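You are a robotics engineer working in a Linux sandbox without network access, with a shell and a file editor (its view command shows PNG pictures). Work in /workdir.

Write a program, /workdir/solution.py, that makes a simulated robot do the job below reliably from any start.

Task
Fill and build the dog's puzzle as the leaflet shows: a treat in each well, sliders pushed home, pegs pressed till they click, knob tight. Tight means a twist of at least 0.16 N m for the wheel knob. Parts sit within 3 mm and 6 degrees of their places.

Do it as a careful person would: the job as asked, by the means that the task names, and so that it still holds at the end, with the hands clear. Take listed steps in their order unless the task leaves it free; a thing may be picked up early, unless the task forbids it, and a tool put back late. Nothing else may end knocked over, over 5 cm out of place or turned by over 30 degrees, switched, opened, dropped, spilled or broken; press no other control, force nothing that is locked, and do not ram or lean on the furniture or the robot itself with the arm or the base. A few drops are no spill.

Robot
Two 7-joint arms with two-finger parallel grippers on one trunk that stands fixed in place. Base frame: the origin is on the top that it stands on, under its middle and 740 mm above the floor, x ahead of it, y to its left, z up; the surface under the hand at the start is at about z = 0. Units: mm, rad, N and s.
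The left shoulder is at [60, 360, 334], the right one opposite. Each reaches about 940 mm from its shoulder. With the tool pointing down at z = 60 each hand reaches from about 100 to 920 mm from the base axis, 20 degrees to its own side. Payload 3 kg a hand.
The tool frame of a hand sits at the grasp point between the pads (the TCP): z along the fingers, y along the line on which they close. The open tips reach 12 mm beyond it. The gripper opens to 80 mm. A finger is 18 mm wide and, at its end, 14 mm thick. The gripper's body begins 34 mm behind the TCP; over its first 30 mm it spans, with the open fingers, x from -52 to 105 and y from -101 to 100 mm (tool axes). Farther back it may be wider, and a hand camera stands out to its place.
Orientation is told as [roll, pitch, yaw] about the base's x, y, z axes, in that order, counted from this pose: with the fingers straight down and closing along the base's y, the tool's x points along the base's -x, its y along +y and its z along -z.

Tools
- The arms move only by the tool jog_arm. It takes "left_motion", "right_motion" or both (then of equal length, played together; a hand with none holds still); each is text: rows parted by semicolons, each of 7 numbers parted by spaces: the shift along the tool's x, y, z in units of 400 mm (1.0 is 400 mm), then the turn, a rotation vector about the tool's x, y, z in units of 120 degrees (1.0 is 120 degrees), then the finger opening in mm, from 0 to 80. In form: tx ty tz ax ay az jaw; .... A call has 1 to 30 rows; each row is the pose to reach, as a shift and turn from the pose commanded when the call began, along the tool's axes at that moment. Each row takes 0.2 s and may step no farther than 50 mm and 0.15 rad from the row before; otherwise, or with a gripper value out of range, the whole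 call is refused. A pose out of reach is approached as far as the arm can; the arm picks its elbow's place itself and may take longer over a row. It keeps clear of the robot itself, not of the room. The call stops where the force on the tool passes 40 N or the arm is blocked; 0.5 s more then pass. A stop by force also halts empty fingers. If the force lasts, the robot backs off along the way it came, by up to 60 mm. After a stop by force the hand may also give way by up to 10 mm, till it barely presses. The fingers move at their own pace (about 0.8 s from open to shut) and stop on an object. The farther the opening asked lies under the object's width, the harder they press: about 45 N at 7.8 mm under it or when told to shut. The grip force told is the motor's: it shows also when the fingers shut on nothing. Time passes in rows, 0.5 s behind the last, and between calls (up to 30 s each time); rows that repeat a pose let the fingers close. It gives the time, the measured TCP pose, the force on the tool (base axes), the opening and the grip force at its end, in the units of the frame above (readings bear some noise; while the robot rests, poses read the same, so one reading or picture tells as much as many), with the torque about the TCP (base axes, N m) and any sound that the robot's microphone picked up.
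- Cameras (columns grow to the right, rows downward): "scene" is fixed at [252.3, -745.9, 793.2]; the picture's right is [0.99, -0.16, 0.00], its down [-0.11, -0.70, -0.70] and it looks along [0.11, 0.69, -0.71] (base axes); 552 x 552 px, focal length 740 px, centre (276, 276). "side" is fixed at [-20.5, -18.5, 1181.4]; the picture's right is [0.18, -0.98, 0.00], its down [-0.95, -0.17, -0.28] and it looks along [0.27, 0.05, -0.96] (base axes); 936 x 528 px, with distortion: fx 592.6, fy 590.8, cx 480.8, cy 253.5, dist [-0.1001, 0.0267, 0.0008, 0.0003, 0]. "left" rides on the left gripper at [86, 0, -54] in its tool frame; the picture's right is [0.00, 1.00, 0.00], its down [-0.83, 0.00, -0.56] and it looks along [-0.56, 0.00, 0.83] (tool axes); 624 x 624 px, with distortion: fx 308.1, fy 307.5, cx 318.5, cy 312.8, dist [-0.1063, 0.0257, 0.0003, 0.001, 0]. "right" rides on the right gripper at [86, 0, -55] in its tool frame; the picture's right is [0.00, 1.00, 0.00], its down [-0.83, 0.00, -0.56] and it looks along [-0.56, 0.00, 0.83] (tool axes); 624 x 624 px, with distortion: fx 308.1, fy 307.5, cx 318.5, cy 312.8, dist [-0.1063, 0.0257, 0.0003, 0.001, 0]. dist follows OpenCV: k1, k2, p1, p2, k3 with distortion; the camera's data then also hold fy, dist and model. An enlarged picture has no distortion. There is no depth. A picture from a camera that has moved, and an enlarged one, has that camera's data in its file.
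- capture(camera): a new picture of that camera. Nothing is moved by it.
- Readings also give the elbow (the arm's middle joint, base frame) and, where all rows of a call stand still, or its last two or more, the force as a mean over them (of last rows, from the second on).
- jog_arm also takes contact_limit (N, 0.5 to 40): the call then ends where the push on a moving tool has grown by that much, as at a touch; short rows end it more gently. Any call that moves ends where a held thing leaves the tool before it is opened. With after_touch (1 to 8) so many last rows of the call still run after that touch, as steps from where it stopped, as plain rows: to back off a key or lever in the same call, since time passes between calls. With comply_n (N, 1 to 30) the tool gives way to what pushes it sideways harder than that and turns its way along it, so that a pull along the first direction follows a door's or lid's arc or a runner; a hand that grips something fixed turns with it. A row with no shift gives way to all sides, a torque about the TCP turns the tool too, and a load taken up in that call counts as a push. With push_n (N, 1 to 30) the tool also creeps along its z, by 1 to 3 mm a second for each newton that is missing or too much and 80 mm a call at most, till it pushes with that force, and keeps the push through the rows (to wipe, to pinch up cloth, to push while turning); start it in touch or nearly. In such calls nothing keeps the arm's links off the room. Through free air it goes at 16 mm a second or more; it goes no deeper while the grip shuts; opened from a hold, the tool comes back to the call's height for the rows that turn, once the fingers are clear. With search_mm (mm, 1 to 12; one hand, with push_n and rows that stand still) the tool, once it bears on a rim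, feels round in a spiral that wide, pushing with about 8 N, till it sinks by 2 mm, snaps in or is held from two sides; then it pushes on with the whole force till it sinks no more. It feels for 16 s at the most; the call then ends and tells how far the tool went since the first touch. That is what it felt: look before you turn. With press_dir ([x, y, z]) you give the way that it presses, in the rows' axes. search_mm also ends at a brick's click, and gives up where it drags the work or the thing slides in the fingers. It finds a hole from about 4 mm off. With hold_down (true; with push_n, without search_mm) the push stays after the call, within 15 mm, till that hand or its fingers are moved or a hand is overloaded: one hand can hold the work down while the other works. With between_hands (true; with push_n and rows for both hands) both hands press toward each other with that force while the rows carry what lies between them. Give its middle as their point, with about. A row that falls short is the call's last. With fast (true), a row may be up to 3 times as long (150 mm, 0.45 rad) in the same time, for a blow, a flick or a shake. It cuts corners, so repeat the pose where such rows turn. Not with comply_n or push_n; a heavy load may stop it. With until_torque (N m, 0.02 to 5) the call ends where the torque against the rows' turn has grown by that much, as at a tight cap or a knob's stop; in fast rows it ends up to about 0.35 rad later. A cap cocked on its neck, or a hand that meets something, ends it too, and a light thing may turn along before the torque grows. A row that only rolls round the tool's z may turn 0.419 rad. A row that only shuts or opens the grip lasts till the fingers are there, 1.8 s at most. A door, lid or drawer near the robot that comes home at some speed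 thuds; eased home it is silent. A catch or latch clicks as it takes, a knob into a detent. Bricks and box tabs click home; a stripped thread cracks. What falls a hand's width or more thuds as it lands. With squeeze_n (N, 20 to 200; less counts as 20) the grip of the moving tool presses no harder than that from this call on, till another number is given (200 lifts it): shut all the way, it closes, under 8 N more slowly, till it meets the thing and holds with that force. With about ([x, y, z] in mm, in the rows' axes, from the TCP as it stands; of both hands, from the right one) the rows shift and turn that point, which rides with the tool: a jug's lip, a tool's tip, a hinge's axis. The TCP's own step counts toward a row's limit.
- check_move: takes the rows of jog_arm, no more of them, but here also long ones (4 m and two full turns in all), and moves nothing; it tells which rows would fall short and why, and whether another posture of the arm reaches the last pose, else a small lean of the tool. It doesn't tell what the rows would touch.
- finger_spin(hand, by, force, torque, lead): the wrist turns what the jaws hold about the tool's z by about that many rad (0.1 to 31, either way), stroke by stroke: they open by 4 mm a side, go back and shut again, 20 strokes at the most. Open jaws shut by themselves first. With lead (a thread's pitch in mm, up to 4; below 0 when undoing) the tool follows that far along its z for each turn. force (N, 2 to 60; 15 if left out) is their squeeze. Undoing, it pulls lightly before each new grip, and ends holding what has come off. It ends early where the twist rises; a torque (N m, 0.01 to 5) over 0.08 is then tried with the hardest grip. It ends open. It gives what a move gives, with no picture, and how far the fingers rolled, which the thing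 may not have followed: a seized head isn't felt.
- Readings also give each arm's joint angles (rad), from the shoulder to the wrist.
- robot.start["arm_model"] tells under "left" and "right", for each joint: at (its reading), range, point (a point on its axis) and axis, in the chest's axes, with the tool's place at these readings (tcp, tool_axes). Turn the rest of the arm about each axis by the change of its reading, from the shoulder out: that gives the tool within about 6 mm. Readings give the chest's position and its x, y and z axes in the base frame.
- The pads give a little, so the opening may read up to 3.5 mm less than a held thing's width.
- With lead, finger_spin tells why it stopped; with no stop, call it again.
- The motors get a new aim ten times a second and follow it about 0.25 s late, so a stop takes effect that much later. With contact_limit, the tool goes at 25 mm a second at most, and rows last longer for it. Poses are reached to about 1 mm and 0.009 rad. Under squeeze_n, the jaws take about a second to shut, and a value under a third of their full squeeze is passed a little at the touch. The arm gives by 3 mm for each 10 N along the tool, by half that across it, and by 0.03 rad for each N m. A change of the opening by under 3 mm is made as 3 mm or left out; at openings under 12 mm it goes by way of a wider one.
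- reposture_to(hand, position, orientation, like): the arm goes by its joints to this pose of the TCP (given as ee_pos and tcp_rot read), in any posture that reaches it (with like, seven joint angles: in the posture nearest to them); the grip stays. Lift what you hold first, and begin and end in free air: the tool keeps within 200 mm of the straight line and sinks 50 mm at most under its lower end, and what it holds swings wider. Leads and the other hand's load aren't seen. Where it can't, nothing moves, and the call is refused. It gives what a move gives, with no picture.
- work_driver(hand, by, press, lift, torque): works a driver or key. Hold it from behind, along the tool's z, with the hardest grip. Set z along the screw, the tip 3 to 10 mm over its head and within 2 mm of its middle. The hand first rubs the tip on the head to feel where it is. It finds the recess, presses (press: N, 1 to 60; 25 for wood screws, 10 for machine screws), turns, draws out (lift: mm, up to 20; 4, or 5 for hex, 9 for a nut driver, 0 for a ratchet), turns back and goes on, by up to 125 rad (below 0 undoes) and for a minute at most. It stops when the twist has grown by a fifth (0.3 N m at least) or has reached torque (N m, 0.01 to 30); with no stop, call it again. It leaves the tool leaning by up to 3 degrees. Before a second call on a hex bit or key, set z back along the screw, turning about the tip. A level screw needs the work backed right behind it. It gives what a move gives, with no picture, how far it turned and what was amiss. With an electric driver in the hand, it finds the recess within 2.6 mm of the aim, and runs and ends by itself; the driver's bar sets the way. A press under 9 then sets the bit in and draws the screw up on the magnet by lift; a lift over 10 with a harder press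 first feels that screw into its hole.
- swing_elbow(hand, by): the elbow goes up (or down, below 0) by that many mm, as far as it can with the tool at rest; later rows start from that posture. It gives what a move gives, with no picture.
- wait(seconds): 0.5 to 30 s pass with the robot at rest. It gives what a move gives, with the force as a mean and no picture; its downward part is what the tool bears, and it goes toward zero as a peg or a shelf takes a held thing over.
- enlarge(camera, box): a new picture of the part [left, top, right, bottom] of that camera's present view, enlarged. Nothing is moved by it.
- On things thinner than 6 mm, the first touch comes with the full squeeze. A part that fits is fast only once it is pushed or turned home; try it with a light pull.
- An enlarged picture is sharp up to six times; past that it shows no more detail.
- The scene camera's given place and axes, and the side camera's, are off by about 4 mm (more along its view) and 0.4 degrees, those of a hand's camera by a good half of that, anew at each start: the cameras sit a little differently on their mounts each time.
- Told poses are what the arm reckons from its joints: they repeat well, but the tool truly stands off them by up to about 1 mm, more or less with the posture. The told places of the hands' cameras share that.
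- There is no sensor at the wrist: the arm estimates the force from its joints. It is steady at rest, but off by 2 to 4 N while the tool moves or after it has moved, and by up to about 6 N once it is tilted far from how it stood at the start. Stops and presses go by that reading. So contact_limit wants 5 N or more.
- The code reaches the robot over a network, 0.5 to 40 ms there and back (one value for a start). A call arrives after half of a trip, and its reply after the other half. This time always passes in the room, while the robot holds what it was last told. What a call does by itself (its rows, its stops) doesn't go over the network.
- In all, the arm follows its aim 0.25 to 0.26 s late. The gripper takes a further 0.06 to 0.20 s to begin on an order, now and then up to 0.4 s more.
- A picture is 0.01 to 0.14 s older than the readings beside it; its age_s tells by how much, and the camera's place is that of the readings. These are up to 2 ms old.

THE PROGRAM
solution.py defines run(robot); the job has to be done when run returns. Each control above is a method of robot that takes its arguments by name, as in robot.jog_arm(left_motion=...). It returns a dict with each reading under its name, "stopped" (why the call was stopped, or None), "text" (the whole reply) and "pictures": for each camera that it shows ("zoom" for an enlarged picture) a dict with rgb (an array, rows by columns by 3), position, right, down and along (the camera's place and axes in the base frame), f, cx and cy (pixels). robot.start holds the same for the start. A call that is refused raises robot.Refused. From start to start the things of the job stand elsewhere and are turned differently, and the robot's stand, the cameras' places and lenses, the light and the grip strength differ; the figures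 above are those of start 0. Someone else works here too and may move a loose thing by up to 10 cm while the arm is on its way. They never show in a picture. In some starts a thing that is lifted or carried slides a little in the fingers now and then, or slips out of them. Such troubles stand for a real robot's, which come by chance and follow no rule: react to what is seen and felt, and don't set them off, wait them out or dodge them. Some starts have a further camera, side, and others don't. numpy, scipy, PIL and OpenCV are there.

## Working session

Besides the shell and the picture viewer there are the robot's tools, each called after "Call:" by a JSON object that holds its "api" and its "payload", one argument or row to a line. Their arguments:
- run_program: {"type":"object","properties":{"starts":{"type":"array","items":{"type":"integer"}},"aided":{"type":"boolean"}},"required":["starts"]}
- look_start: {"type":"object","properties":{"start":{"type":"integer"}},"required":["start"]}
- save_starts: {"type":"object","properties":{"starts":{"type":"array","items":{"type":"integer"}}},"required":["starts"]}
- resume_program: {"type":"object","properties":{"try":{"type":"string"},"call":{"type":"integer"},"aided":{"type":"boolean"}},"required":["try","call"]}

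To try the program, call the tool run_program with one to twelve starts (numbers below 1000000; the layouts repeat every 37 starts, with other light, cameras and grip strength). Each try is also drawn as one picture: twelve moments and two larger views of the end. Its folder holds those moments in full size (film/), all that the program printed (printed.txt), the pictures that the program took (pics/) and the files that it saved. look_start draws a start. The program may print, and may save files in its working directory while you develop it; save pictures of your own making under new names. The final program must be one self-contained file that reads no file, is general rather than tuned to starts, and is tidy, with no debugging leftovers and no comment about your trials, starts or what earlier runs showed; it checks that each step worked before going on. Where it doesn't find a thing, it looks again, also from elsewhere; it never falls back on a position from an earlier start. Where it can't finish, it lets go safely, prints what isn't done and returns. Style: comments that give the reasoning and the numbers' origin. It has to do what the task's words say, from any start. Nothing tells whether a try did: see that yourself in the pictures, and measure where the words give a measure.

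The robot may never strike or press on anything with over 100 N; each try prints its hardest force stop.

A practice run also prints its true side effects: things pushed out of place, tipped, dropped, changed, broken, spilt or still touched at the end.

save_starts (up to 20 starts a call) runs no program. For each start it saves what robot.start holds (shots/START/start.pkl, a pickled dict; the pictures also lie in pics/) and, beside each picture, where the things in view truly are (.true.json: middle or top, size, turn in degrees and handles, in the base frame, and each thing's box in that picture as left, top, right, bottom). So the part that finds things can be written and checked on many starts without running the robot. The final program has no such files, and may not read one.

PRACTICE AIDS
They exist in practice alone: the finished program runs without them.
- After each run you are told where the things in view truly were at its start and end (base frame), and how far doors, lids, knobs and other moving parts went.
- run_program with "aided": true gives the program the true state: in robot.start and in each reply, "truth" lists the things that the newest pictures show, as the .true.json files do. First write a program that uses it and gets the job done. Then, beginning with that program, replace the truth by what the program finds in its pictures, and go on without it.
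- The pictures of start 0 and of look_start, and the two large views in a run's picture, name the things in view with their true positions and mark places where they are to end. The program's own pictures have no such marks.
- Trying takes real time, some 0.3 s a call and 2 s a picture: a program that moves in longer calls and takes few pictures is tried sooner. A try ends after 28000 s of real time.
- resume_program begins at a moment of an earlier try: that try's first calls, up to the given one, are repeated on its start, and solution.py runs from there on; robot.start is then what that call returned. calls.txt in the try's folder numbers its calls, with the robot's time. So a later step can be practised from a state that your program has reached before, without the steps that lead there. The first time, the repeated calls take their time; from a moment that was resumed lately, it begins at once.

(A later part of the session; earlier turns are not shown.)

```bash
cd /workdir; cat src/h_plan.py
```

```text
# ---------------------------------------------------------------------------------------------
# The hand, and choosing how it takes and puts a thing
# ---------------------------------------------------------------------------------------------

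def spread(low, high):
    """Values 6 mm apart at most, so that not even the post slips between a hand's points."""
    return np.linspace(low, high, math.ceil((high - low) / 6) + 1)


# Points on the gripper (tool axes), from its stated span and the heights at which it meets the
# table when leaning: palm, flanks, the box on its back, the camera with its stem, the wrist.
HAND_BODY = np.vstack([
    box(spread(-22, 22), spread(-101, 101), (-34,)),
    box((-28, 28), spread(-101, 101), (-48,)),
    box((-32, 32), spread(-101, 101)[::2], (-64, -100)),
    box(spread(-52, -32), spread(-50, 50), (-48,)),
    box((-52,), spread(-50, 50)[::2], (-64, -100)),
    box(spread(34, 70), (-9, 0, 9), (-68,)),
    *(box((x,), spread(-21, 21), (z,)) for x, z in
      ((73, -68), (79, -64), (85, -60), (91, -56), (98, -52), (105, -62), (112, -75))),
    *(circle(0, 0, z, radius)[0] for z, radius in ((-130, 55), (-180, 62), (-240, 62))),
])


def finger_points(width, opening):
    """Points all over where the fingers pass between this width and this opening."""
    ys = spread(width / 2, opening / 2 + 14)
    side = np.vstack([box(spread(-9, 9), ys, (12,)), box((-9, 9), ys, (6, 0, -9)),
                      *(box(spread(-11, 11), ys + out, (z,)) for z, out in ((-16, 7), (-25, 12)))])
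    return np.vstack([side, side * [1, -1, 1]])


class Hand(Arm):
    """An arm with its camera and what it holds."""

    def __init__(self, link, name):
        super().__init__(link, name)
        self.side = np.sign(self.chain.shoulder[1])
        self.seat = self.wood = None  # the camera's place on the tool, and its tone for the table
        self.load = None  # a Thing in the tool's frame
        self.width = 0.0  # of the load, where it is gripped
        self.parked = False

    @property
    def tool(self):
        return Pose(self.position, self.axes)

    @property
    def carried(self):
        return self.load.carried_by(self.tool)

    @property
    def eye(self):
        return self.tool.to_base(self.seat)

    def covers(self):
        return self.carried.bodies() if self.load else []

    def play(self, poses, touching=False, **options):
        reply = super().play(poses, touching, **options)
        if self.load and (self.gap < 5 or "left the tool" in reply["text"]):
            name, self.load = self.load.kind.name, None
            raise Trouble(f"the {name} slipped out of the fingers")
        return reply

    def spin(self, angle, torque):
        """Turns the knob along its thread. Gives the angle turned, and whether it got stiff."""
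        reply = self.call("finger_spin", by=angle, force=15, torque=torque,
                          lead=math.copysign(KNOB_PITCH, angle))
        self.jaw = min(80, self.gap)
        rolled = re.search(r"fingers rolled: (-?[\d.]+)", reply["text"])
        return float(rolled[1]) if rolled else 0.0, "twist" in (reply["stopped"] or "")

    def developed(self, picture):
        view = View(picture, self.tool, self.gap, self.seat)
        view.labels = label_materials(view, self.wood)
        return view

    def look(self, gauge=False):
        """A picture. One of the table, with the fingers wide open, can also gauge the camera."""
        picture = self.link.call("capture", camera=self.name)["pictures"][self.name]
        self.track()  # what is seen counts from the measured pose, and so must the next move
        if gauge:
            self.seat = camera_seat(View(picture, self.tool, self.gap))
            self.wood = wood_tone(View(picture, self.tool, self.gap, self.seat))
        return self.developed(picture)

    def zoom(self, view, point, shape):
        """An enlarged picture round a point of a view just taken, with room for a shape."""
        size = min(view.free.shape)
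        reach = np.linalg.norm(shape.hull, axis=1).max() + 18
        half = int(np.clip(reach * view.scale(point), size / 12, size / 2))  # sharp up to 6 times
        u, v = np.clip(view.project(point), half, size - half).astype(int).tolist()
        reply = self.link.call("enlarge", camera=self.name,
                               box=[u - half, v - half, u + half, v + half])
        return self.developed(reply["pictures"]["zoom"])


MARGINS = (2, 4, 8, 15)  # sideways room round the hand; things are located to about 1 mm
MARGIN_COSTS = np.array([1.5, 0.6, 0.2, 0.0])[:, None]


class Relief:
    """The height of whatever stands at each millimetre of the table, widened by each margin."""

    def __init__(self, bodies):
        heights = np.zeros([int(count * CELL) for count in MAP.shape[:2]], np.uint8)
        for body in sorted(bodies, key=lambda body: body[:, 2].max()):
            outline = cv2.convexHull(np.rint(body[:, 1::-1] - CORNER[::-1]).astype(np.int32))
            cv2.fillConvexPoly(heights, outline, min(math.ceil(body[:, 2].max() - 0.1), 255))
        self.maps = []
        for growth in np.diff([0, *MARGINS]):
            disc = cv2.getStructuringElement(cv2.MORPH_ELLIPSE, (2 * int(growth) + 1,) * 2)
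            heights = cv2.dilate(heights, disc)
            self.maps.append(heights)

    def lowest(self, positions, axes, points):
        """For each margin and tool pose, the TCP height at which these points would touch."""
        offsets = np.einsum("nij,mj->inm", axes, points, optimize=True)
        rows, columns = (np.clip(offsets[k] + positions[:, k, None] - CORNER[k] + 0.5, 0, size - 1)
                         .astype(np.int32) for k, size in enumerate(self.maps[0].shape))
        return np.array([(heights[rows, columns] - offsets[2]).max(1) for heights in self.maps])

    def hides(self, places, eyes):
        """For each place, whether something tall stands between it and its eye."""
        sights = np.linspace(places, eyes, 9)[2:].reshape(-1, 3)
        heights = self.lowest(sights, np.zeros((len(sights), 3, 3)), np.zeros((1, 3)))[1]
        return (heights > sights[:, 2]).reshape(-1, len(places)).any(0)


@dataclass
class Stance:
    """A hand's pose at the work. It comes down to it from a height, where it has a first look."""
    hand: Hand
    tool: Pose
    hover: float
    width: float
    roll: float  # the last joint's angle
    cost: float
    slanting: bool = False  # whether it comes in along its fingers, and not straight down
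    onward: tuple = ()  # poses that the hand has to reach from there

    @property
    def way_out(self):
        """The hand's shift for each millimetre that it rises."""
        return self.tool.axes[:, 2] / self.tool.axes[2, 2] if self.slanting else UP

    def at(self, height):
        return self.tool.middle + (height - self.tool.middle[2]) * self.way_out

    @property
    def above(self):
        return Pose(self.at(self.hover), self.tool.axes)

    @property
    def effort(self):
        """A small charge for the time to get there, which also keeps a plan from wavering."""
        turned = abs(self.roll - self.hand.joints[6])
        return 0.5 if self.hand.parked else 0.1 * turned + 0.15 * (not self.is_near())

    def is_near(self):
        """Whether the hand is above it already, within 15 mm and 0.15 rad."""
        return (apart(self.hand.position, self.above.middle) < 15
                and abs(self.hand.position[2] - self.hover) < 30
                and angle_between(self.hand.axes, self.tool.axes) < 0.15)


def handiest(stances):
    return min(stances, key=lambda stance: stance.cost + stance.effort, default=None)


@dataclass
class Goal:
    """Where a thing is to be let go."""
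    foot: np.ndarray
    yaw: float = None  # None for any
    tilt: float = 0.0
    heading: float = None  # of the axis of a thing that lies; None for any
    slack: float = 0.5  # how much higher it may be let go
    slop: float = 0.0  # how far askew (rad) it may be let go
    give: float = 0.06  # how much more, should it have turned in the fingers
    leans: tuple = (-0.9, 1.1)
    either_end: bool = False  # whether it may also stand on its head


@dataclass
class Plan:
    """How a thing is taken, for its goal or for a stopover."""
    cost: float
    grip: Stance
    stop: Goal = None
    square: bool = True  # whether the pads meet it squarely, at a width that is known


APPROACH, RELEASE = 10.0, 7.0  # how much wider than the thing the fingers stand open
YAWS = np.radians(np.arange(0, 360, 15))
# Past these leans the camera or the box on the gripper's back would touch the table first.
GRIP_LEANS = np.radians([0, 15, 30, 42, 50, 55, -15, -28])


class Planner:
    """Weighs the ways to move one thing: with room, little lean and joints off their limits."""

    def __init__(self, scene, hands, refused, without):
        self.scene, self.hands, self.refused = scene, hands, refused
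        self.bodies = scene.bodies(without)
        self.relief = Relief(self.bodies)

    def lowest(self, positions, axes, fingers):
        """For each margin and tool pose, the lowest TCP height that leaves the hand clear."""
        return np.maximum(
            self.relief.lowest(positions, axes, fingers) + 1.4,
            self.relief.lowest(positions, axes, HAND_BODY) + 2 + np.array(MARGINS)[:, None] / 4)

    def stances(self, hand, positions, axes, width, opening, slack, load=None, slanting=False):
        """Stances for the tool poses that work, each raised by up to its slack; else None."""
        positions, axes = np.array(positions, float), np.array(axes)
        ways = axes[:, :, 2] / axes[:, 2:, 2] if slanting else UP + 0 * positions
        lowest = np.max([self.lowest(positions + up * ways, axes, finger_points(width, opening))
                         - up for up in (range(0, 61, 6) if slanting else [0])], 0)
        rises = np.maximum(0, lowest - positions[:, 2])
        costs = np.where(rises <= slack, MARGIN_COSTS + 0.1 * rises, np.inf)
        positions[:, 2] += np.take_along_axis(rises, costs.argmin(0)[None], 0)[0]
        # From 60 mm up the work lies in the middle of the picture, clear of the fingers.
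        hovers = np.maximum(positions[:, 2] + 60, np.minimum(lowest[2], 120) + 15)
        if load:
            hanging = self.relief.lowest(positions, axes, np.vstack(load.bodies())[::4])
            hovers = np.maximum(hovers, hanging[-1] + 15)
        above = positions + (hovers - positions[:, 2])[:, None] * ways
        costs += 2 * self.relief.hides(positions, above + axes @ hand.seat)
        found = [None] * len(positions)
        chosen = np.flatnonzero(np.isfinite(costs.min(0)))
        if len(chosen):
            joints, margins = hand.chain.solve(np.vstack([positions[chosen], above[chosen]]),
                                               np.tile(axes[chosen], (2, 1, 1)))
            strains = hand.chain.strain(joints).reshape(2, -1).max(0)
            margins = margins.reshape(2, -1).min(0)
            for k, roll, margin, strain in zip(chosen, joints[:, 6], margins, strains):
                tool = Pose(positions[k], axes[k])
                if margin > 0.06 and not self.was_refused(hand, tool, slanting):
                    cost = (costs[:, k].min() + abs(yaw_and_lean(axes[k])[1])
                            + 4 * max(0, 0.3 - margin) + 1.5 * strain)
                    found[k] = Stance(hand, tool, hovers[k], width, roll, cost, slanting)
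        return found

    def was_refused(self, hand, tool, slanting):
        """Like stances share a refusal. Slanting ones are the last resort, so each gets a try."""
        distance, angle = (3, 0.1) if slanting else (25, 0.3)
        return any(old.hand is hand and old.slanting == slanting
                   and apart(old.tool.middle, tool.middle) < distance
                   and np.trace(old.tool.axes.T @ tool.axes) > 1 + 2 * math.cos(angle)
                   for old in self.refused)

    def grips(self, thing):
        """All ways to grip a thing square to its axis, the best first."""
        kind, pose = thing.kind, thing.pose
        axis, height = pose.axes[:, 2], kind.grip
        if len(kind.widths) > 1:
            lines = [([heading(line)], width) for line, width in zip(pose.axes.T, kind.widths)
                     if abs(line[2]) < 0.1]
        else:
            upright = abs(axis[2]) > 0.99
            lines = [(YAWS[:12] if upright else [heading(np.cross(UP, axis))], kind.widths[0])]
        if axis[2] < -0.9:  # on its head
            axis, height = -axis, min(height, 14)
        contact = pose.middle + (height - kind.shape.height / 2) * axis
        found = []
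        for headings, width in lines:
            axes = np.array([attitude(line + quarter, lean) for line in headings
                             for quarter in (-math.pi / 2, math.pi / 2) for lean in GRIP_LEANS])
            # The pads bear 6 mm from their tips. Where a corner would reach farther towards
            # the thing's foot, onto a disc or a shoulder, the grip moves up by as much.
            reach = -6 * axes[:, :, 2] @ axis + 9 * abs(axes[:, :, 0] @ axis)
            positions = contact - 6 * axes[:, :, 2] + np.maximum(0, reach - 6)[:, None] * axis
            tips = positions[:, 2] + 12 * axes[:, 2, 2] - 9 * abs(axes[:, 2, 0])
            slack = np.maximum(0, contact[2] - 3 - tips)
            for hand in self.hands:
                found += filter(None, self.stances(hand, positions, axes, width, width + APPROACH,
                                                   slack))
        for stance in found:
            stance.cost += stance.effort
        return sorted(found, key=lambda stance: stance.cost)

    def puts(self, hand, load, width, goal, eased=False):
        """All ways to let go of a load at the goal. The hand's lean sets the load's tilt.

        Grips are chosen by the strict terms, so the eased ones leave room for how they turn out.
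        """
        axis = load.pose.axes[:, 2]
        slant = math.atan2(-axis[0], -axis[2])  # from upright, with the fingers straight down
        give, leans = goal.give * eased, np.array(goal.leans) * (1 + 0.1 * eased)
        tilts = (0, math.pi) if goal.either_end else (goal.tilt, -goal.tilt)
        ways = {(wrap(tilt - slant), np.clip(wrap(tilt - slant) + askew, *leans))
                for tilt in tilts for askew in (0, -give, give)}
        found = []
        for wanted, lean in sorted(ways):
            if abs(wanted - lean) > goal.slop + give + 1e-6:
                continue
            yaws = YAWS
            if goal.yaw is not None:
                own = heading(attitude(0, lean) @ load.pose.axes[:, 0])
                yaws = goal.yaw - own + np.arange(0, 6.2, load.kind.period)
            elif goal.heading is not None:
                yaws = [goal.heading - heading(attitude(0, lean) @ axis)]
            axes = [attitude(yaw, lean) for yaw in yaws]
            positions = [load.kind.resting(goal.foot, tool @ load.pose.axes, goal.foot[2]).middle
                         - tool @ load.pose.middle for tool in axes]
            for stance in filter(None, self.stances(hand, positions, axes, width, width + RELEASE,
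                                                    goal.slack + eased, load)):
                stance.cost += 3 * abs(wanted - lean)
                found.append(stance)
        return found

    def pairs(self, thing, grips, goal, every=False):
        """Grips and puts that go together, as (cost, grip, put, load), the best first."""
        found, known, bound = [], {}, math.inf
        for grip in grips:
            if grip.cost > bound and not every:
                break
            load = Thing(thing.kind, thing.pose.seen_from(grip.tool))
            key = (grip.hand.name, *load.pose.middle.round(), *load.pose.axes[:, 2].round(2),
                   *(load.pose.axes[:, 0].round(2) if thing.kind.period else ()))
            if key not in known:
                known[key] = self.puts(grip.hand, load, grip.width, goal)
            for put in known[key]:
                found.append((grip.cost + put.cost + 0.05 * abs(put.roll - grip.roll), grip, put,
                              load))
                bound = min(bound, found[-1][0])
        return sorted(found, key=lambda pair: pair[0])

    def spots(self, kind, near):
        """Free places on the table to put a thing down between two grips, the best first."""
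        heights = self.relief.maps[0][::int(CELL), ::int(CELL)]
        room, headroom = (CELL * ndimage.distance_transform_edt(free) for free in
                          ((heights == 0) & (self.scene.table > 0), heights < 45))
        room -= kind.shape.radius
        costs = np.linalg.norm(MAP - near * [1, 1, 0], axis=2) - 5 * np.minimum(room, 80)
        costs -= 5 * np.minimum(headroom, 130)  # the gripper's body has to fit, any way round
        for hand in self.hands:  # both hands should reach it, fingers down
            radius = np.linalg.norm((MAP - hand.chain.shoulder)[..., :2], axis=2)
            costs += 3 * np.maximum(0, abs(radius - 550) - 190)
        costs += 3 * np.maximum(0, 250 - MAP[..., 0])  # nearer in, the mast cramps the arms
        costs[(room < 25) | (MAP[..., 0] < 150)] = np.inf
        for _ in range(12):
            if np.isinf(costs.min()):
                return
            place = MAP[np.unravel_index(costs.argmin(), costs.shape)]
            yield place
            costs[np.linalg.norm(MAP - place, axis=2) < 70] = np.inf

    def stopovers(self, kind, tilt, near):
        """Goals on the table: upright, where the kind stands safely, or lying if it lies now."""
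        for place in self.spots(kind, near):
            goal = Goal(place + 0.5 * UP, slack=3, give=0.1, leans=(-0.5, 0.9))
            if kind.name != "peg":
                # A cone tips back onto its foot from 40 degrees, the flatter parts from over 50.
                yield replace(goal, slop=0.4 if kind.shape is CONE else 0.6)
            if kind.name == "peg" or (tilt > 1.3 and kind.lying):
                yield replace(goal, tilt=kind.lying, slop=0.25, leans=(-0.5, 0.95))

    def plan(self, thing, goal, direct_only=False):
        """The best plan to bring a thing to the goal, or None.

        Where no grip serves both ends, the thing is first put down where one does, turned as
        needed and within reach of the other hand.
        """
        grips = self.grips(thing)
        direct = self.pairs(thing, grips, goal)
        best = Plan(*direct[0][:2]) if direct else None
        if direct_only or not grips or (best and best.cost < 3.5):
            return best
        kind, nearer, tried = thing.kind, None, 0
        for stop in self.stopovers(kind, thing.pose.tilt, (thing.pose.middle + goal.foot) / 2):
            headings = set()
            for cost, grip, put, load in self.pairs(thing, grips, stop, every=stop.tilt > 0):
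                axes = put.tool.axes @ load.pose.axes
                direction = round(heading(axes[:, 2]) / 0.26) if stop.tilt else 0
                if direction in headings or (best and cost + 1.5 > best.cost):
                    continue
                headings.add(direction)
                axes = axes if stop.tilt else turn_z(heading(axes[:, 0]))
                onward = self.plan(Thing(kind, kind.resting(stop.foot, axes, 0)), goal, True)
                aimed = replace(stop, heading=heading(axes[:, 2])) if stop.tilt else stop
                if onward and (not best or cost + onward.cost + 1.5 < best.cost):
                    best = Plan(cost + onward.cost + 1.5, grip, aimed)
                elif not nearer and stop.tilt < thing.pose.tilt - 0.5:
                    nearer = Plan(cost, grip, aimed)  # a thing on its head takes two stopovers
            tried += bool(best)
            if tried >= 2:
                break
        return best or nearer

    def pinches(self, thing, slanting):
        """All ways to pinch a thing, square to it or not, the best first."""
        # A tall part that stands is taken by its top 14 mm, any other 3 mm off the floor.
        tips = max(thing.foot + 3, thing.top - 14 if thing.pose.tilt < 0.3 else 0)
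        middle = np.array([*thing.pose.middle[:2], tips])
        hull = np.vstack(thing.bodies()) - middle
        hull = hull[(hull[:, 2] > -1.5) & (hull[:, 2] < 25)]  # what the pads can meet
        # The pads are 18 mm wide, so upright ones still hold when set 5 mm to one side.
        leans, asides = np.r_[GRIP_LEANS, 0, 0], np.r_[0 * GRIP_LEANS, -5, 5]
        if slanting:  # only the tips come over it, which keeps the hand clear of the robot
            leans = np.repeat(GRIP_LEANS[[3, 5, 7]], 2)
            asides = np.sign(leans) * np.tile((5, 10), 3)
        heights = 12 * np.cos(leans) + 9 * abs(np.sin(leans))  # of the TCP, over the tips
        found = []
        for yaw in YAWS + (thing.pose.yaw if thing.kind.period else heading(thing.pose.axes[:, 2])):
            along, across = (hull @ turn_z(yaw)).T[:2]
            # The pinch is safest where the two pads first touch at points that face each other.
            one, other = (along[abs(across - end) < 0.7] for end in (across.min(), across.max()))
            skew = max(0, one.min() - other.max(), other.min() - one.max())
            width = np.ptp(across)
            offsets = np.column_stack([asides, 0 * asides + across.min() + width / 2, heights])
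            for hand in self.hands if width + APPROACH <= 80 else ():
                stances = self.stances(hand, middle + offsets @ turn_z(-yaw),
                                       [attitude(yaw, lean) for lean in leans], width,
                                       width + APPROACH, np.where(leans, 3, 1), slanting=slanting)
                found += [replace(stance, cost=stance.cost + stance.effort + charge)
                          for stance, charge in zip(stances, skew / 8 + abs(asides) / 15) if stance]
        return sorted(found, key=lambda stance: stance.cost)

    def rescue(self, thing):
        """The plan to pinch a hemmed-in thing and set it down in the open, or None."""
        grips = self.pinches(thing, slanting=False)
        if not grips:  # the robot itself keeps the hand off the plate, which it may now go under
            self.relief = Relief([body for body in self.bodies if body is not MAST_PLATE])
            grips = self.pinches(thing, slanting=True)
        for place in self.spots(thing.kind, thing.pose.middle):
            for grip in grips[:10]:
                lean = yaw_and_lean(grip.tool.axes)[1]
                stop = Goal(place + 0.5 * UP, slack=3, slop=math.pi, leans=(lean, lean))
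                for cost, *_ in self.pairs(thing, [grip], stop):
                    return Plan(cost, grip, stop, square=False)
        return None
```

```bash
cd /workdir; cat src/c_shapes.py; cat tmp/k12.py; cat tmp/lg.sh tmp/lg2.sh; cat tmp/vz.py
```

```text
# ---------------------------------------------------------------------------------------------
# Shapes. The sizes are measured in enlarged pictures, against the table top at z = 0.
# ---------------------------------------------------------------------------------------------

ANGLES = np.arange(96) * 2 * math.pi / 96
RADIAL = np.stack([np.cos(ANGLES), np.sin(ANGLES), 0 * ANGLES], 1)


def oblong(half_x, half_y, corner):
    """A rectangle with rounded corners, as its radius at each of the ANGLES."""
    low, high = np.zeros(len(ANGLES)), np.full(len(ANGLES), half_x + half_y)
    for _ in range(20):
        radius = (low + high) / 2
        over = np.abs(radius[:, None] * RADIAL[:, :2]) - [half_x - corner, half_y - corner]
        outside = np.linalg.norm(np.maximum(over, 0), axis=1) > corner
        low, high = np.where(outside, low, radius), np.where(outside, radius, high)
    return low


def circle(x, y, z, radius):
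    """An edge on a level face, as points and tangents."""
    radial = RADIAL[::3]
    return np.array([x, y, z]) + radius * radial, np.cross(UP, radial)


def segment(start, end):
    start, end = np.array(start, float), np.array(end, float)
    shares = np.linspace(0.05, 0.95, max(3, int(np.linalg.norm(end - start) / 6)))[:, None]
    return start + shares * (end - start), np.tile(unit(end - start), (len(shares), 1))


class Shape:
    """A solid stacked from level outlines (radius, height), with marks on its upper faces.

    Its own frame has z along its axis and the origin at half its height, or else at its foot.
    """

    def __init__(self, outlines, marks=(), window=None, centred=True):
        self.radii = np.array([np.broadcast_to(radius, ANGLES.shape) for radius, _ in outlines])
        heights = np.array([height for _, height in outlines], float)
        self.height, self.radius = heights[-1], self.radii.max()
        origin = self.height / 2 * centred * UP
        self.levels = heights - origin[2]
        self.rings = self.radii[:, :, None] * RADIAL + self.levels[:, None, None] * UP
        self.hull = self.rings.reshape(-1, 3)
        self.slices = [self.rings[k:k + 2].reshape(-1, 3) for k in np.flatnonzero(np.diff(heights))]
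        self.window = None if window is None else window[0] - origin
        around = np.roll(self.rings, -1, 1) - self.rings
        around /= np.linalg.norm(around, axis=2, keepdims=True)
        upward = self.rings[1:] - self.rings[:-1]
        faces = np.cross(around[:-1] + around[1:], upward)
        faces /= np.linalg.norm(faces, axis=2, keepdims=True)
        lids = np.tile(UP, (1, len(ANGLES), 1))
        stack = np.concatenate([-lids, faces, lids])
        middles = (self.rings + np.roll(self.rings, -1, 1)) / 2
        # Each edge point: place, tangent, the normals of the faces that meet there, and
        # whether it shows from any side (a crease or a mark) or only as part of the outline.
        edges = [(middles[k, ::2], around[k, ::2], stack[k, ::2], stack[k + 1, ::2], True)
                 for k in range(len(outlines))]
        for k, face in enumerate(faces):
            count = int((self.levels[k + 1] - self.levels[k]) / 1.5)
            for share in (np.arange(count) + 0.5) / max(count, 1):
                edges.append((self.rings[k] + share * upward[k], upward[k], face,
                              np.roll(face, 1, 0), False))
        for points, tangents in [*marks, *([window] if window else [])]:
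            top = np.tile(UP, (len(points), 1))
            edges.append((points - origin, tangents, top, top, True))
        self.points, self.tangents, self.left, self.right = (
            np.concatenate([edge[k] for edge in edges]) for k in range(4))
        self.tangents /= np.linalg.norm(self.tangents, axis=1, keepdims=True)
        self.sharp = np.concatenate([np.full(len(edge[0]), edge[4]) for edge in edges])

    def contains(self, points):
        """Whether the points lie at least 0.4 mm deep in the solid."""
        z = points[..., 2]
        row = np.interp(z + 0.4, self.levels + 1e-6 * np.arange(len(self.levels)),
                        np.arange(len(self.levels)))
        column = np.arctan2(points[..., 1], points[..., 0]) % (2 * math.pi) / ANGLES[1]
        radius = ndimage.map_coordinates(self.radii, [row, column], order=1, mode="nearest")
        return (self.levels[0] + 0.4 < z) & (z < self.levels[-1] - 0.4) & (
            np.hypot(points[..., 0], points[..., 1]) < radius - 0.4)

    def edges(self, eye):
        """The edge points that an eye (own frame) sees, and their tangents."""
        sight = eye - self.points
        left, right = (np.einsum("ij,ij->i", face, sight) > 0 for face in (self.left, self.right))
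        chosen = np.flatnonzero((left != right) | (self.sharp & left))
        sight = sight[chosen] / np.linalg.norm(sight[chosen], axis=1, keepdims=True)
        steps = np.linspace(1.5, 1.3 * self.height, 10)[:, None, None]
        chosen = chosen[~self.contains(self.points[chosen] + steps * sight).any(0)]
        return self.points[chosen], self.tangents[chosen]


BOARD_TOP = 31.0
WELL_FLOOR = 8.5
POST = (0.0, 40.0)
POST_TOP = 75.0
CONE_WELLS = {"red": (-54.0, -64.0), "yellow": (0.0, -64.0), "blue": (54.0, -64.0)}
WHEEL_WELLS = [(0.0, 71.0), (-26.8, 24.5), (26.8, 24.5)]
CHANNELS = (-118.0, 118.0)  # x of the sliders' channels, which run along the board's y
SLIDER_HOME, PEG_HOLE = 62.0, -8.0  # y in a channel
WELLS = WHEEL_WELLS + [(x, SLIDER_HOME) for x in CHANNELS] + list(CONE_WELLS.values())
WINDOW = 34.0  # from the wheel's middle to its window's, along the wheel's y


def board_marks():
    marks = [circle(x, y, BOARD_TOP - 0.8, 15) for x, y in WELLS]
    for x, y in CONE_WELLS.values():
        marks += [circle(x, y, BOARD_TOP, radius) for radius in (19.3, 23.5)]
    for x in CHANNELS:
        marks.append(circle(x, PEG_HOLE, BOARD_TOP - 0.8, 4.8))
        for side in (-1, 1):
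            marks += [segment((x + side * off, -91, 37.5), (x + side * off, 4, 37.5))
                      for off in (20.6, 26)]
            marks += [segment((x + side * off, 5, 40.6), (x + side * off, 88, 40.6))
                      for off in (15.3, 26)]
    return marks


BOARD = Shape([(oblong(155, 105, 14), 0), (oblong(155, 105, 14), BOARD_TOP - 0.6),
               (oblong(154.5, 104.5, 13.5), BOARD_TOP)], board_marks(), centred=False)
TREAT = Shape([(9, 0), (11, 2), (11, 13), (9, 15)], [circle(0, 0, 15, 5)])
WHEEL = Shape([(51, 0), (51, 5.4), (15, 5.4), (15, 20.7), (14, 21.9)],
              [circle(0, 0, 21.9, 5.2)], window=circle(0, WINDOW, 5, 12.1))
COLLAR = Shape([(11, 0), (12, 1), (12, 8), (11, 9)], [circle(0, 0, 9, 5.4)])
KNOB = Shape([(15.3, 0), (16.8, 2.2), (16.8, 15.8), (15.3, 18)])
KNOB_DOME = 4.0  # on top of that; it shows no edges
KNOB_PITCH = 1.25
SLIDER = Shape([(oblong(20, 22, 6.2), 0), (oblong(20, 22, 6.2), 5.4), (oblong(6, 13, 2), 5.4),
                (oblong(6, 13, 2), 24), (oblong(4.8, 11.8, 1), 26.5)])
PEG = Shape([(3.5, 0), (5, 2.2), (5, 12), (9, 12), (9, 29), (7, 32)])
CONE = Shape([(13.5, 0), (13.5, 7), (19, 7), (19, 10.6), (10.9, 25), (10.9, 38), (8, 41)])
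PAD = Shape([(oblong(110, 55, 1), 0), (oblong(110, 55, 1), 8.5)])
RACK = Shape([(oblong(60, 14, 1), 0), (oblong(60, 14, 1), 20)])


from vz import *
import re
SPOT=Shape([(9,14.9),(9,15)],[circle(0,0,15,5)])
class Spot:
    def edges(s,eye): return circle(0,0,0,5)
def offs(run,show=False):
    txt=open(f'/workdir/runs/{run}/log.txt').read().split('\n'); ims=[]
    for i,l in enumerate(txt):
        m=re.search(r'inspect v(\d+) treat (\d) -> \[.*\[\(\[(.*?)\]',l)
        if not m: continue
        b=[x for x in txt[:i] if '   board' in x][-1]; mb=re.search(r'\] \[(.*?), (.*?)\] (\S+) score',b)
        B=Pose(np.array([float(mb[1]),float(mb[2]),0]),turn_z(math.radians(float(mb[3]))))
        v=vn(run,int(m[1])); w=np.array([*WELLS[int(m[2])-1],23.5])
        p,sc=fit([v],Spot(),Pose(B.to_base(w),np.eye(3)),shifts(2*X_AXIS,2*Y_AXIS),(5,2))
        ap=[x for x in txt[:i] if ' approach' in x]
        j=[k for k in range(i) if '  lower' in txt[k]][-1]
        ap=[x for x in txt[:j] if ' approach' in x][-1]; ma=re.search(r'approach (\w+) \[.*, (.*?)\] yaw (\S+) lean (\S+)',ap)
        lo=re.search(r'err \[(.*?)\]',txt[j])[1]
        off=p.middle-B.to_base(w); yaw=math.radians(float(ma[3])); loc=turn_z(-yaw)@off; e=turn_z(-yaw)@np.array(eval(lo))
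        tr=np.array(eval(m[3]))-w
        ld=[x for x in txt[:j] if '   load' in x][-1]; ml=re.search(r'load v\d+ (\[.*?\]) change (\[.*?\]) (\[.*?\])',ld)
        print(run[4:],m[2],ma[1],'z',ma[2],'lean',ma[4],'| off(yaw frame)',loc[:2].round(1),'|%.1f|'%np.hypot(*off[:2]),'sc %.2f'%sc,'lower err',e[:2].round(1),'board fr',(B.axes.T@off)[:2].round(1),'truth',tr[:2].round(1),ml[1],ml[2])
for r in sys.argv[1:]: offs(r)
#!/bin/bash
# lg.sh run from-pattern to-pattern [width]
sed -n "/$2/,/$3/p" /workdir/runs/$1/log.txt | sed 's/  */ /g; s/\.0\b//g; s/, /,/g; s/ yaw 0 tilt 0 dir 0//; s/\[ /[/' | sed "s/np.float64//g; s/\(\.[0-9][0-9]\)[0-9]\{5,\}/\1/g" | cut -c1-${4:-190}
#!/bin/bash
/workdir/tmp/lg.sh "$1" "$2" "$3" 420 | grep -v -E ' plan |board \[' | awk '/ check /{c=$0; sub(/.*\(row [0-9]+: /,"",c); gsub(/the arm would meet /,"",c); gsub(/no clear posture reaches the last pose from here/,"NONE",c); gsub(/it does with the tool turned by/,"turn",c); gsub(/ rad about the base axes/,"",c); next} {sub(/ q \[.*/,""); print substr($0,1,150) (c?" :: " substr(c,1,90):""); c=""}'
import sys,pickle,glob,time,json
sys.path.insert(0,'/workdir/tmp')
import os
exec(''.join(open(f).read() for f in sorted(glob.glob('/workdir/src/[a-j]_*.py'))))
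from pk import pk
from mont import mont
from truth import truth
def vpk(f,mount=None):
    d=pk(f); R=Rotation.from_euler('xyz',d['rot']).as_matrix()@FINGERS_DOWN
    v=View(d,Pose(np.array(d['ee'],float),R),d.get('gap',80),mount); v.d=d; return v
def vpng(f,wide=None,gap=80,mount=None):
    def ld(f):
        c=json.load(open(f[:-4]+'.json')); c['rgb']=cv2.imread(f)[:,:,::-1].copy(); return c
    c=ld(f); w=ld(wide) if wide else c
    A=np.array([w[k] for k in('right','down','along')]).T
    C=np.array([[0,1,0],[-0.8272,0,-0.562],[-0.562,0,0.8272]]).T
    R=Rotation.from_matrix(A@C.T).as_matrix()
    return View(c,Pose(np.array(w['position'])-R@[86,0,-54.5],R),gap,mount)
def overlay(v,items,crop=None,size=620,mask=True):
    im=v.rgb[:,:,::-1].copy()
    if mask:
        cs,_=cv2.findContours(v.free,cv2.RETR_LIST,cv2.CHAIN_APPROX_NONE); cv2.drawContours(im,cs,-1,(255,128,0),1)
    x0=y0=0; w=im.shape[0]
    if crop:
        uv=np.vstack([v.project(p.to_base(s.hull)) for s,p in items]); c=(uv.max(0)+uv.min(0))/2; w=int(max((uv.max(0)-uv.min(0)).max()*crop,20)); x0,y0=(c-w/2).astype(int)
    k=size/w
    im=cv2.warpAffine(im,np.array([[k,0,-k*x0],[0,k,-k*y0]]),(size,size),flags=cv2.INTER_CUBIC)
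    for s,p in items:
        own,t=s.edges(p.to_own(v.camera.middle)); o=np.ones(len(own)); uv=(v.project(p.to_base(own))-[x0,y0])*k
        for (a,b),oo in zip(uv,o):
            if abs(a)<5000 and abs(b)<5000: cv2.circle(im,(int(a*16),int(b*16)),14,(0,255,0) if oo else (255,255,0),-1,cv2.LINE_AA,4)
    return im
X,Y,Z=np.eye(3)
SETS=[('010',7),('010',11),('010',17),('010',19),('011',2),('011',9),('011',20),('011',24)]
def vstart(s,cam):
    st=pickle.load(open(f'/workdir/shots/{s}/start.pkl','rb'))
    R=Rotation.from_euler('xyz',st[cam+'_tcp_rot']).as_matrix()@FINGERS_DOWN
    return View(st['pictures'][cam],Pose(np.array(st[cam+'_ee_pos'],float),R),80)
def allviews(starts=True):
    mounts=pickle.load(open('/workdir/tmp/mounts.pkl','rb'))
    for run,s in SETS:
        for H in 'LR':
            for n in('s%s0','s%s1','c%s0','c%s1','c%s2'): yield s,n%H,vpk(f'/workdir/runs/{run}_start{s}/{n%H}.pkl',mounts[s,H])
    if starts:
        for s in list(range(37))+[37,74,111]:
            for cam in('left','right'): yield s,cam,vstart(s,cam)
PAL=np.array([(0,0,0),(90,130,170),(0,255,0),(0,60,110),(0,128,255),(0,0,255),(0,255,255),(255,0,0),(255,0,255),(160,160,0),(60,60,60),(255,255,255)],np.uint8)
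def vn(run,n,mount=None):
    d=pickle.load(open(f'/workdir/runs/{run}/v{n:03d}.pkl','rb')); d['rgb']=cv2.imdecode(d['jpg'],1)[...,::-1].copy()
    R=Rotation.from_euler('xyz',d['rot']).as_matrix()@FINGERS_DOWN
    v=View(d,Pose(np.array(d['ee'],float),R),d['gap'],d.get('seat') if mount is None else mount); v.d=d
    v.labels=label_materials(v,d['wood']); return v
def load_scene(f):
    d=pickle.load(open(f,'rb')); S=Scene(); P=lambda p:p and Pose(*p)
    S.table=np.unpackbits(d['table'])[:MAP.shape[0]*MAP.shape[1]].reshape(MAP.shape[:2]); S.board,S.pad,S.rack=P(d['board']),P(d['pad']),P(d['rack']); S.leaflet=d['leaflet']
    S.loose=[Thing(KINDS[k],P(p)) for k,p in d['loose']]; S.placed={n:Thing(KINDS[k],P(p)) for n,(k,p) in d['placed'].items()}; S.d=d
    return S
def draw_scene(v,S):
    im=v.rgb[...,::-1].copy()
    for b in S.bodies():
        px=np.clip(v.project(b),-3000,3000).astype(np.int32); cv2.polylines(im,[cv2.convexHull(px)],True,(0,255,0),1)
    return im
def top(S,views,c=None,half=None,k=1.0,extra=()):
    x0,x1,y0,y1=(-90,850,-750,850) if c is None else (c[0]-half,c[0]+half,c[1]-half,c[1]+half)
    G=np.stack(np.broadcast_arrays(np.arange(x1,x0,-1/k)[:,None],np.arange(y1,y0,-1/k),5.0),-1)
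    im=np.zeros(G.shape[:2]+(3,),np.uint8); best=np.full(G.shape[:2],1e9)
    for v in views:
        px=v.project(G).astype(np.float32); ok=cv2.remap(v.free,px,None,cv2.INTER_NEAREST)>0; a=G-v.camera.middle; d=np.hypot(a[...,0],a[...,1])/-a[...,2]
        ok&=(d<best)&(d<2); im[ok]=cv2.remap(v.rgb,px,None,cv2.INTER_LINEAR)[ok][:,::-1]; best[ok]=d[ok]
    f=lambda b:(np.c_[y1-b[:,1],x1-b[:,0]]*k).astype(np.int32)
    for b in S.bodies():
        if not any(b is l for l in S.leaflet[1:]): cv2.polylines(im,[cv2.convexHull(f(b))],True,(0,255,0),1)
    for b in extra:
        for p in f(b): cv2.circle(im,tuple(map(int,p)),1,(0,0,255),-1)
    return im
def wides(run,maxn=60,zmin=300):
    out=[]
    for n in range(1,maxn):
        f=f'/workdir/runs/{run}/v{n:03d}.pkl'
        if os.path.exists(f):
            d=pickle.load(open(f,'rb'))
            if d['f']<330 and d['ee'][2]>zmin: out.append(vn(run,n))
    return out
```

```bash
cd /workdir/tmp; python k12.py 034_start381 034_start382 034_start393 034_start405 035_start383 035_start384 035_start385 035_start386 035_start388 035_start389 035_start391 035_start392 > k12.out 2>&1; grep -E '^start[0-9]+ [123] ' k12.out | sed 's/start//; s/off(yaw frame)//; s/  */ /g' | cut -c1-175
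```

```text
381 1 left z 46.8 lean -0 | [-0.4 0.4] |0.6| sc 0.81 lower err [-0.2 0.3] board fr [0.3 0.5] truth [ 0.6 -0.4] [-0.1, 0.2, 9.9] [-0.1, 0.2, -0.1]
381 2 left z 45.0 lean -0 | [-0. -0.8] |0.8| sc 0.80 lower err [ 0.5 -0.9] board fr [-0.7 0.5] truth [-0.9 -0.1] [-0.6, -0.0, 9.1] [0.0, -0.0, 0.0]
381 3 left z 46.3 lean 15 | [0.2 0.5] |0.5| sc 0.78 lower err [0.6 0.2] board fr [0.4 0.3] truth [0.6 0.3] [-1.5, 0.3, 14.0] [0.0, 0.3, 0.0]
382 1 left z 46.8 lean -0 | [ 0.4 -0. ] |0.4| sc 0.88 lower err [0.4 0.2] board fr [ 0.1 -0.4] truth [ 0.2 -1.3] [-0.5, 0.2, 9.8] [-0.2, 0.2, -0.3]
382 2 left z 45.0 lean -0 | [-0.1 3.5] |3.5| sc 0.89 lower err [0.3 0.3] board fr [-0. 3.5] truth [0.4 3.7] [0.2, 0.1, 10.0] [-0.0, 0.1, -0.0]
382 3 left z 45.0 lean -0 | [-0.4 -0.1] |0.4| sc 0.87 lower err [0.4 0.2] board fr [-0.4 -0.1] truth [0.2 0.3] [0.2, 0.1, 10.7] [-0.0, 0.1, -0.1]
393 1 right z 45.0 lean -0 | [-0.2 -0.7] |0.7| sc 0.76 lower err [ 0.3 -0.1] board fr [0.7 0.1] truth [0.4 0.1] [0.3, 0.2, 10.5] [0.5, 0.2, 0.6]
393 2 right z 45.0 lean -0 | [-1.1 -0.6] |1.2| sc 0.75 lower err [ 0.3 -0.2] board fr [-0. -1.2] truth [-0.3 -1.1] [-0.3, 0.1, 9.5] [-0.2, 0.1, -0.3]
393 3 right z 45.0 lean -0 | [ 0.1 -0.7] |0.8| sc 0.77 lower err [ 0.1 -0.6] board fr [0.6 0.4] truth [-0.4 0.4] [1.4, 0.1, 9.1] [1.6, 0.1, -0.5]
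405 1 left z 45.0 lean -0 | [-0.7 -0. ] |0.7| sc 0.92 lower err [-0.3 -0.1] board fr [-0.4 -0.6] truth [0.4 0.4] [-0.0, -0.0, 10.1] [-0.0, -0.0, -0.0]
405 2 left z 45.0 lean -0 | [-0.5 -0.5] |0.7| sc 0.90 lower err [-0.2 -0.3] board fr [ 0.1 -0.7] truth [ 0.9 -0.1] [0.6, 0.1, 10.1] [0.1, 0.1, 0.2]
405 3 left z 45.0 lean -0 | [-0.8 0.8] |1.2| sc 0.94 lower err [0. 0.9] board fr [-0.8 0.9] truth [-0.5 1.1] [0.5, 0.0, 9.4] [0.0, 0.0, 0.0]
383 1 left z 45.0 lean -0 | [-0.9 0.6] |1.1| sc 0.95 lower err [-0.3 0.4] board fr [-1. -0.4] truth [-0.8 -0.2] [1.2, -0.0, 9.3] [-0.2, -0.0, -0.2]
383 2 left z 45.0 lean -0 | [-0.2 -0.5] |0.5| sc 0.94 lower err [-0.1 -0.4] board fr [-0.1 -0.5] truth [ 0.1 -1. ] [0.1, -0.1, 9.6] [-0.0, -0.1, -0.0]
383 3 left z 45.0 lean -0 | [-0.9 0.5] |1.0| sc 0.94 lower err [-0.3 0.4] board fr [-0.8 0.6] truth [-0.3 0.5] [-0.1, 0.1, 9.5] [-0.4, 0.1, -0.4]
384 1 left z 45.0 lean -0 | [1.6 2.2] |2.7| sc 0.84 lower err [0.5 0.6] board fr [-1.1 2.4] truth [-0.5 4.4] [0.8, 0.2, 9.1] [0.1, 0.2, 0.1]
384 2 left z 45.0 lean -0 | [-1.3 0.4] |1.3| sc 0.81 lower err [0.2 0.2] board fr [-0.9 -0.9] truth [-0.1 0.8] [0.2, 0.1, 9.6] [0.2, 0.1, 0.3]
384 3 left z 45.0 lean -0 | [0.1 0.3] |0.3| sc 0.83 lower err [ 0.4 -0.3] board fr [-0.3 -0.1] truth [-0.5 1.9] [0.8, 0.2, 9.9] [0.0, 0.2, 0.0]
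385 1 left z 45.0 lean -0 | [-0.1 -1.5] |1.5| sc 0.89 lower err [ 0.6 -0. ] board fr [ 1.3 -0.9] truth [ 2.3 -0.4] [-0.3, 0.1, 9.8] [0.2, 0.1, 0.2]
385 2 left z 45.0 lean -0 | [-0.4 -0.8] |0.9| sc 0.86 lower err [ 0.1 -0.3] board fr [ 0.5 -0.7] truth [ 0.4 -0.2] [0.7, 0.1, 9.3] [-0.3, 0.1, -0.4]
385 3 left z 45.0 lean -0 | [0.4 0.2] |0.4| sc 0.89 lower err [0.7 0.5] board fr [-0.4 0.2] truth [-0.4 0.8] [-0.1, 0.4, 10.3] [-0.0, 0.4, -0.0]
386 1 left z 46.8 lean -0 | [-1.4 0.6] |1.5| sc 0.92 lower err [0.1 0.3] board fr [0.5 1.4] truth [0.3 0.5] [1.1, 0.2, 9.6] [0.4, 0.2, 0.5]
386 2 left z 45.0 lean -0 | [-1.8 -0. ] |1.8| sc 0.94 lower err [-0.9 -0.4] board fr [0.8 1.7] truth [0.1 1. ] [0.0, -0.3, 9.2] [0.3, -0.3, 0.4]
386 3 left z 45.0 lean -0 | [-0.5 0.9] |1.0| sc 0.94 lower err [-0.3 0.7] board fr [0.5 0.9] truth [ 1. -0.2] [0.0, 0.1, 8.9] [-0.2, 0.1, -0.3]
388 1 left z 45.0 lean -0 | [ 0.9 -3.5] |3.6| sc 0.56 lower err [0.4 0.6] board fr [ 3.5 -0.9] truth [-1.9 3. ] [-0.5, 0.3, 9.7] [-0.3, 0.3, -0.4]
388 2 left z 45.0 lean -0 | [-1.5 1.2] |1.9| sc 0.90 lower err [-0. 1.] board fr [-1.8 -0.7] truth [-0.7 0.6] [0.1, 0.3, 10.1] [0.3, 0.3, 0.4]
388 3 left z 45.0 lean -0 | [-0.4 0.5] |0.7| sc 0.89 lower err [0.2 0.1] board fr [-0.2 -0.6] truth [-1. 0.2] [-0.5, 0.1, 9.9] [0.0, 0.1, 0.1]
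389 1 left z 45.0 lean -0 | [-1.7 0.9] |1.9| sc 0.94 lower err [-0.5 0.4] board fr [-1.7 -0.9] truth [-2.9 -2.1] [-0.0, 0.1, 9.9] [-0.3, 0.1, -0.4]
389 2 left z 45.0 lean -0 | [-0.5 0.5] |0.7| sc 0.93 lower err [-0.7 0.2] board fr [-0.7 -0.1] truth [-0.9 -0.5] [0.7, 0.0, 8.0] [1.0, 0.0, -1.1]
389 3 left z 45.0 lean -0 | [-0.1 0.4] |0.4| sc 0.91 lower err [-0.4 0. ] board fr [-0.3 -0.3] truth [-0.2 -1.1] [0.9, 0.2, 8.0] [0.9, 0.2, -0.9]
391 1 left z 45.0 lean -0 | [-1.4 0.2] |1.4| sc 0.80 lower err [0.2 0.3] board fr [-0.8 -1.1] truth [ 0.1 -0.7] [-0.4, -0.2, 10.5] [0.1, -0.2, 0.2]
391 2 left z 46.8 lean -0 | [-0.7 0.3] |0.8| sc 0.80 lower err [0.3 0.4] board fr [-0.8 0.1] truth [-0.1 0.5] [-0.0, -0.1, 9.3] [-0.1, -0.1, -0.1]
391 3 left z 45.0 lean -0 | [-0.7 -0.4] |0.8| sc 0.83 lower err [ 0.3 -0.3] board fr [-0.7 -0.4] truth [0.3 0.3] [-0.1, 0.0, 10.0] [-0.1, 0.0, -0.2]
392 1 right z 46.8 lean -0 | [-1.5 -0.2] |1.6| sc 0.94 lower err [-0.1 0.2] board fr [-0.2 -1.6] truth [-0.5 -0.9] [-0.1, 0.2, 11.8] [-0.8, 0.2, 2.1]
392 2 right z 46.8 lean -0 | [ 1.3 -1.6] |2.0| sc 0.93 lower err [-0.2 0.3] board fr [ 1.9 -0.7] truth [ 2. -0.2] [0.3, 0.2, 8.2] [-0.1, 0.2, -0.1]
392 3 right z 46.3 lean 15 | [-0.7 0.4] |0.8| sc 0.93 lower err [-0.3 -0.2] board fr [-0.4 0.7] truth [-0.4 -0.4] [-1.5, 0.3, 11.8] [0.0, 0.3, 0.0]
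```

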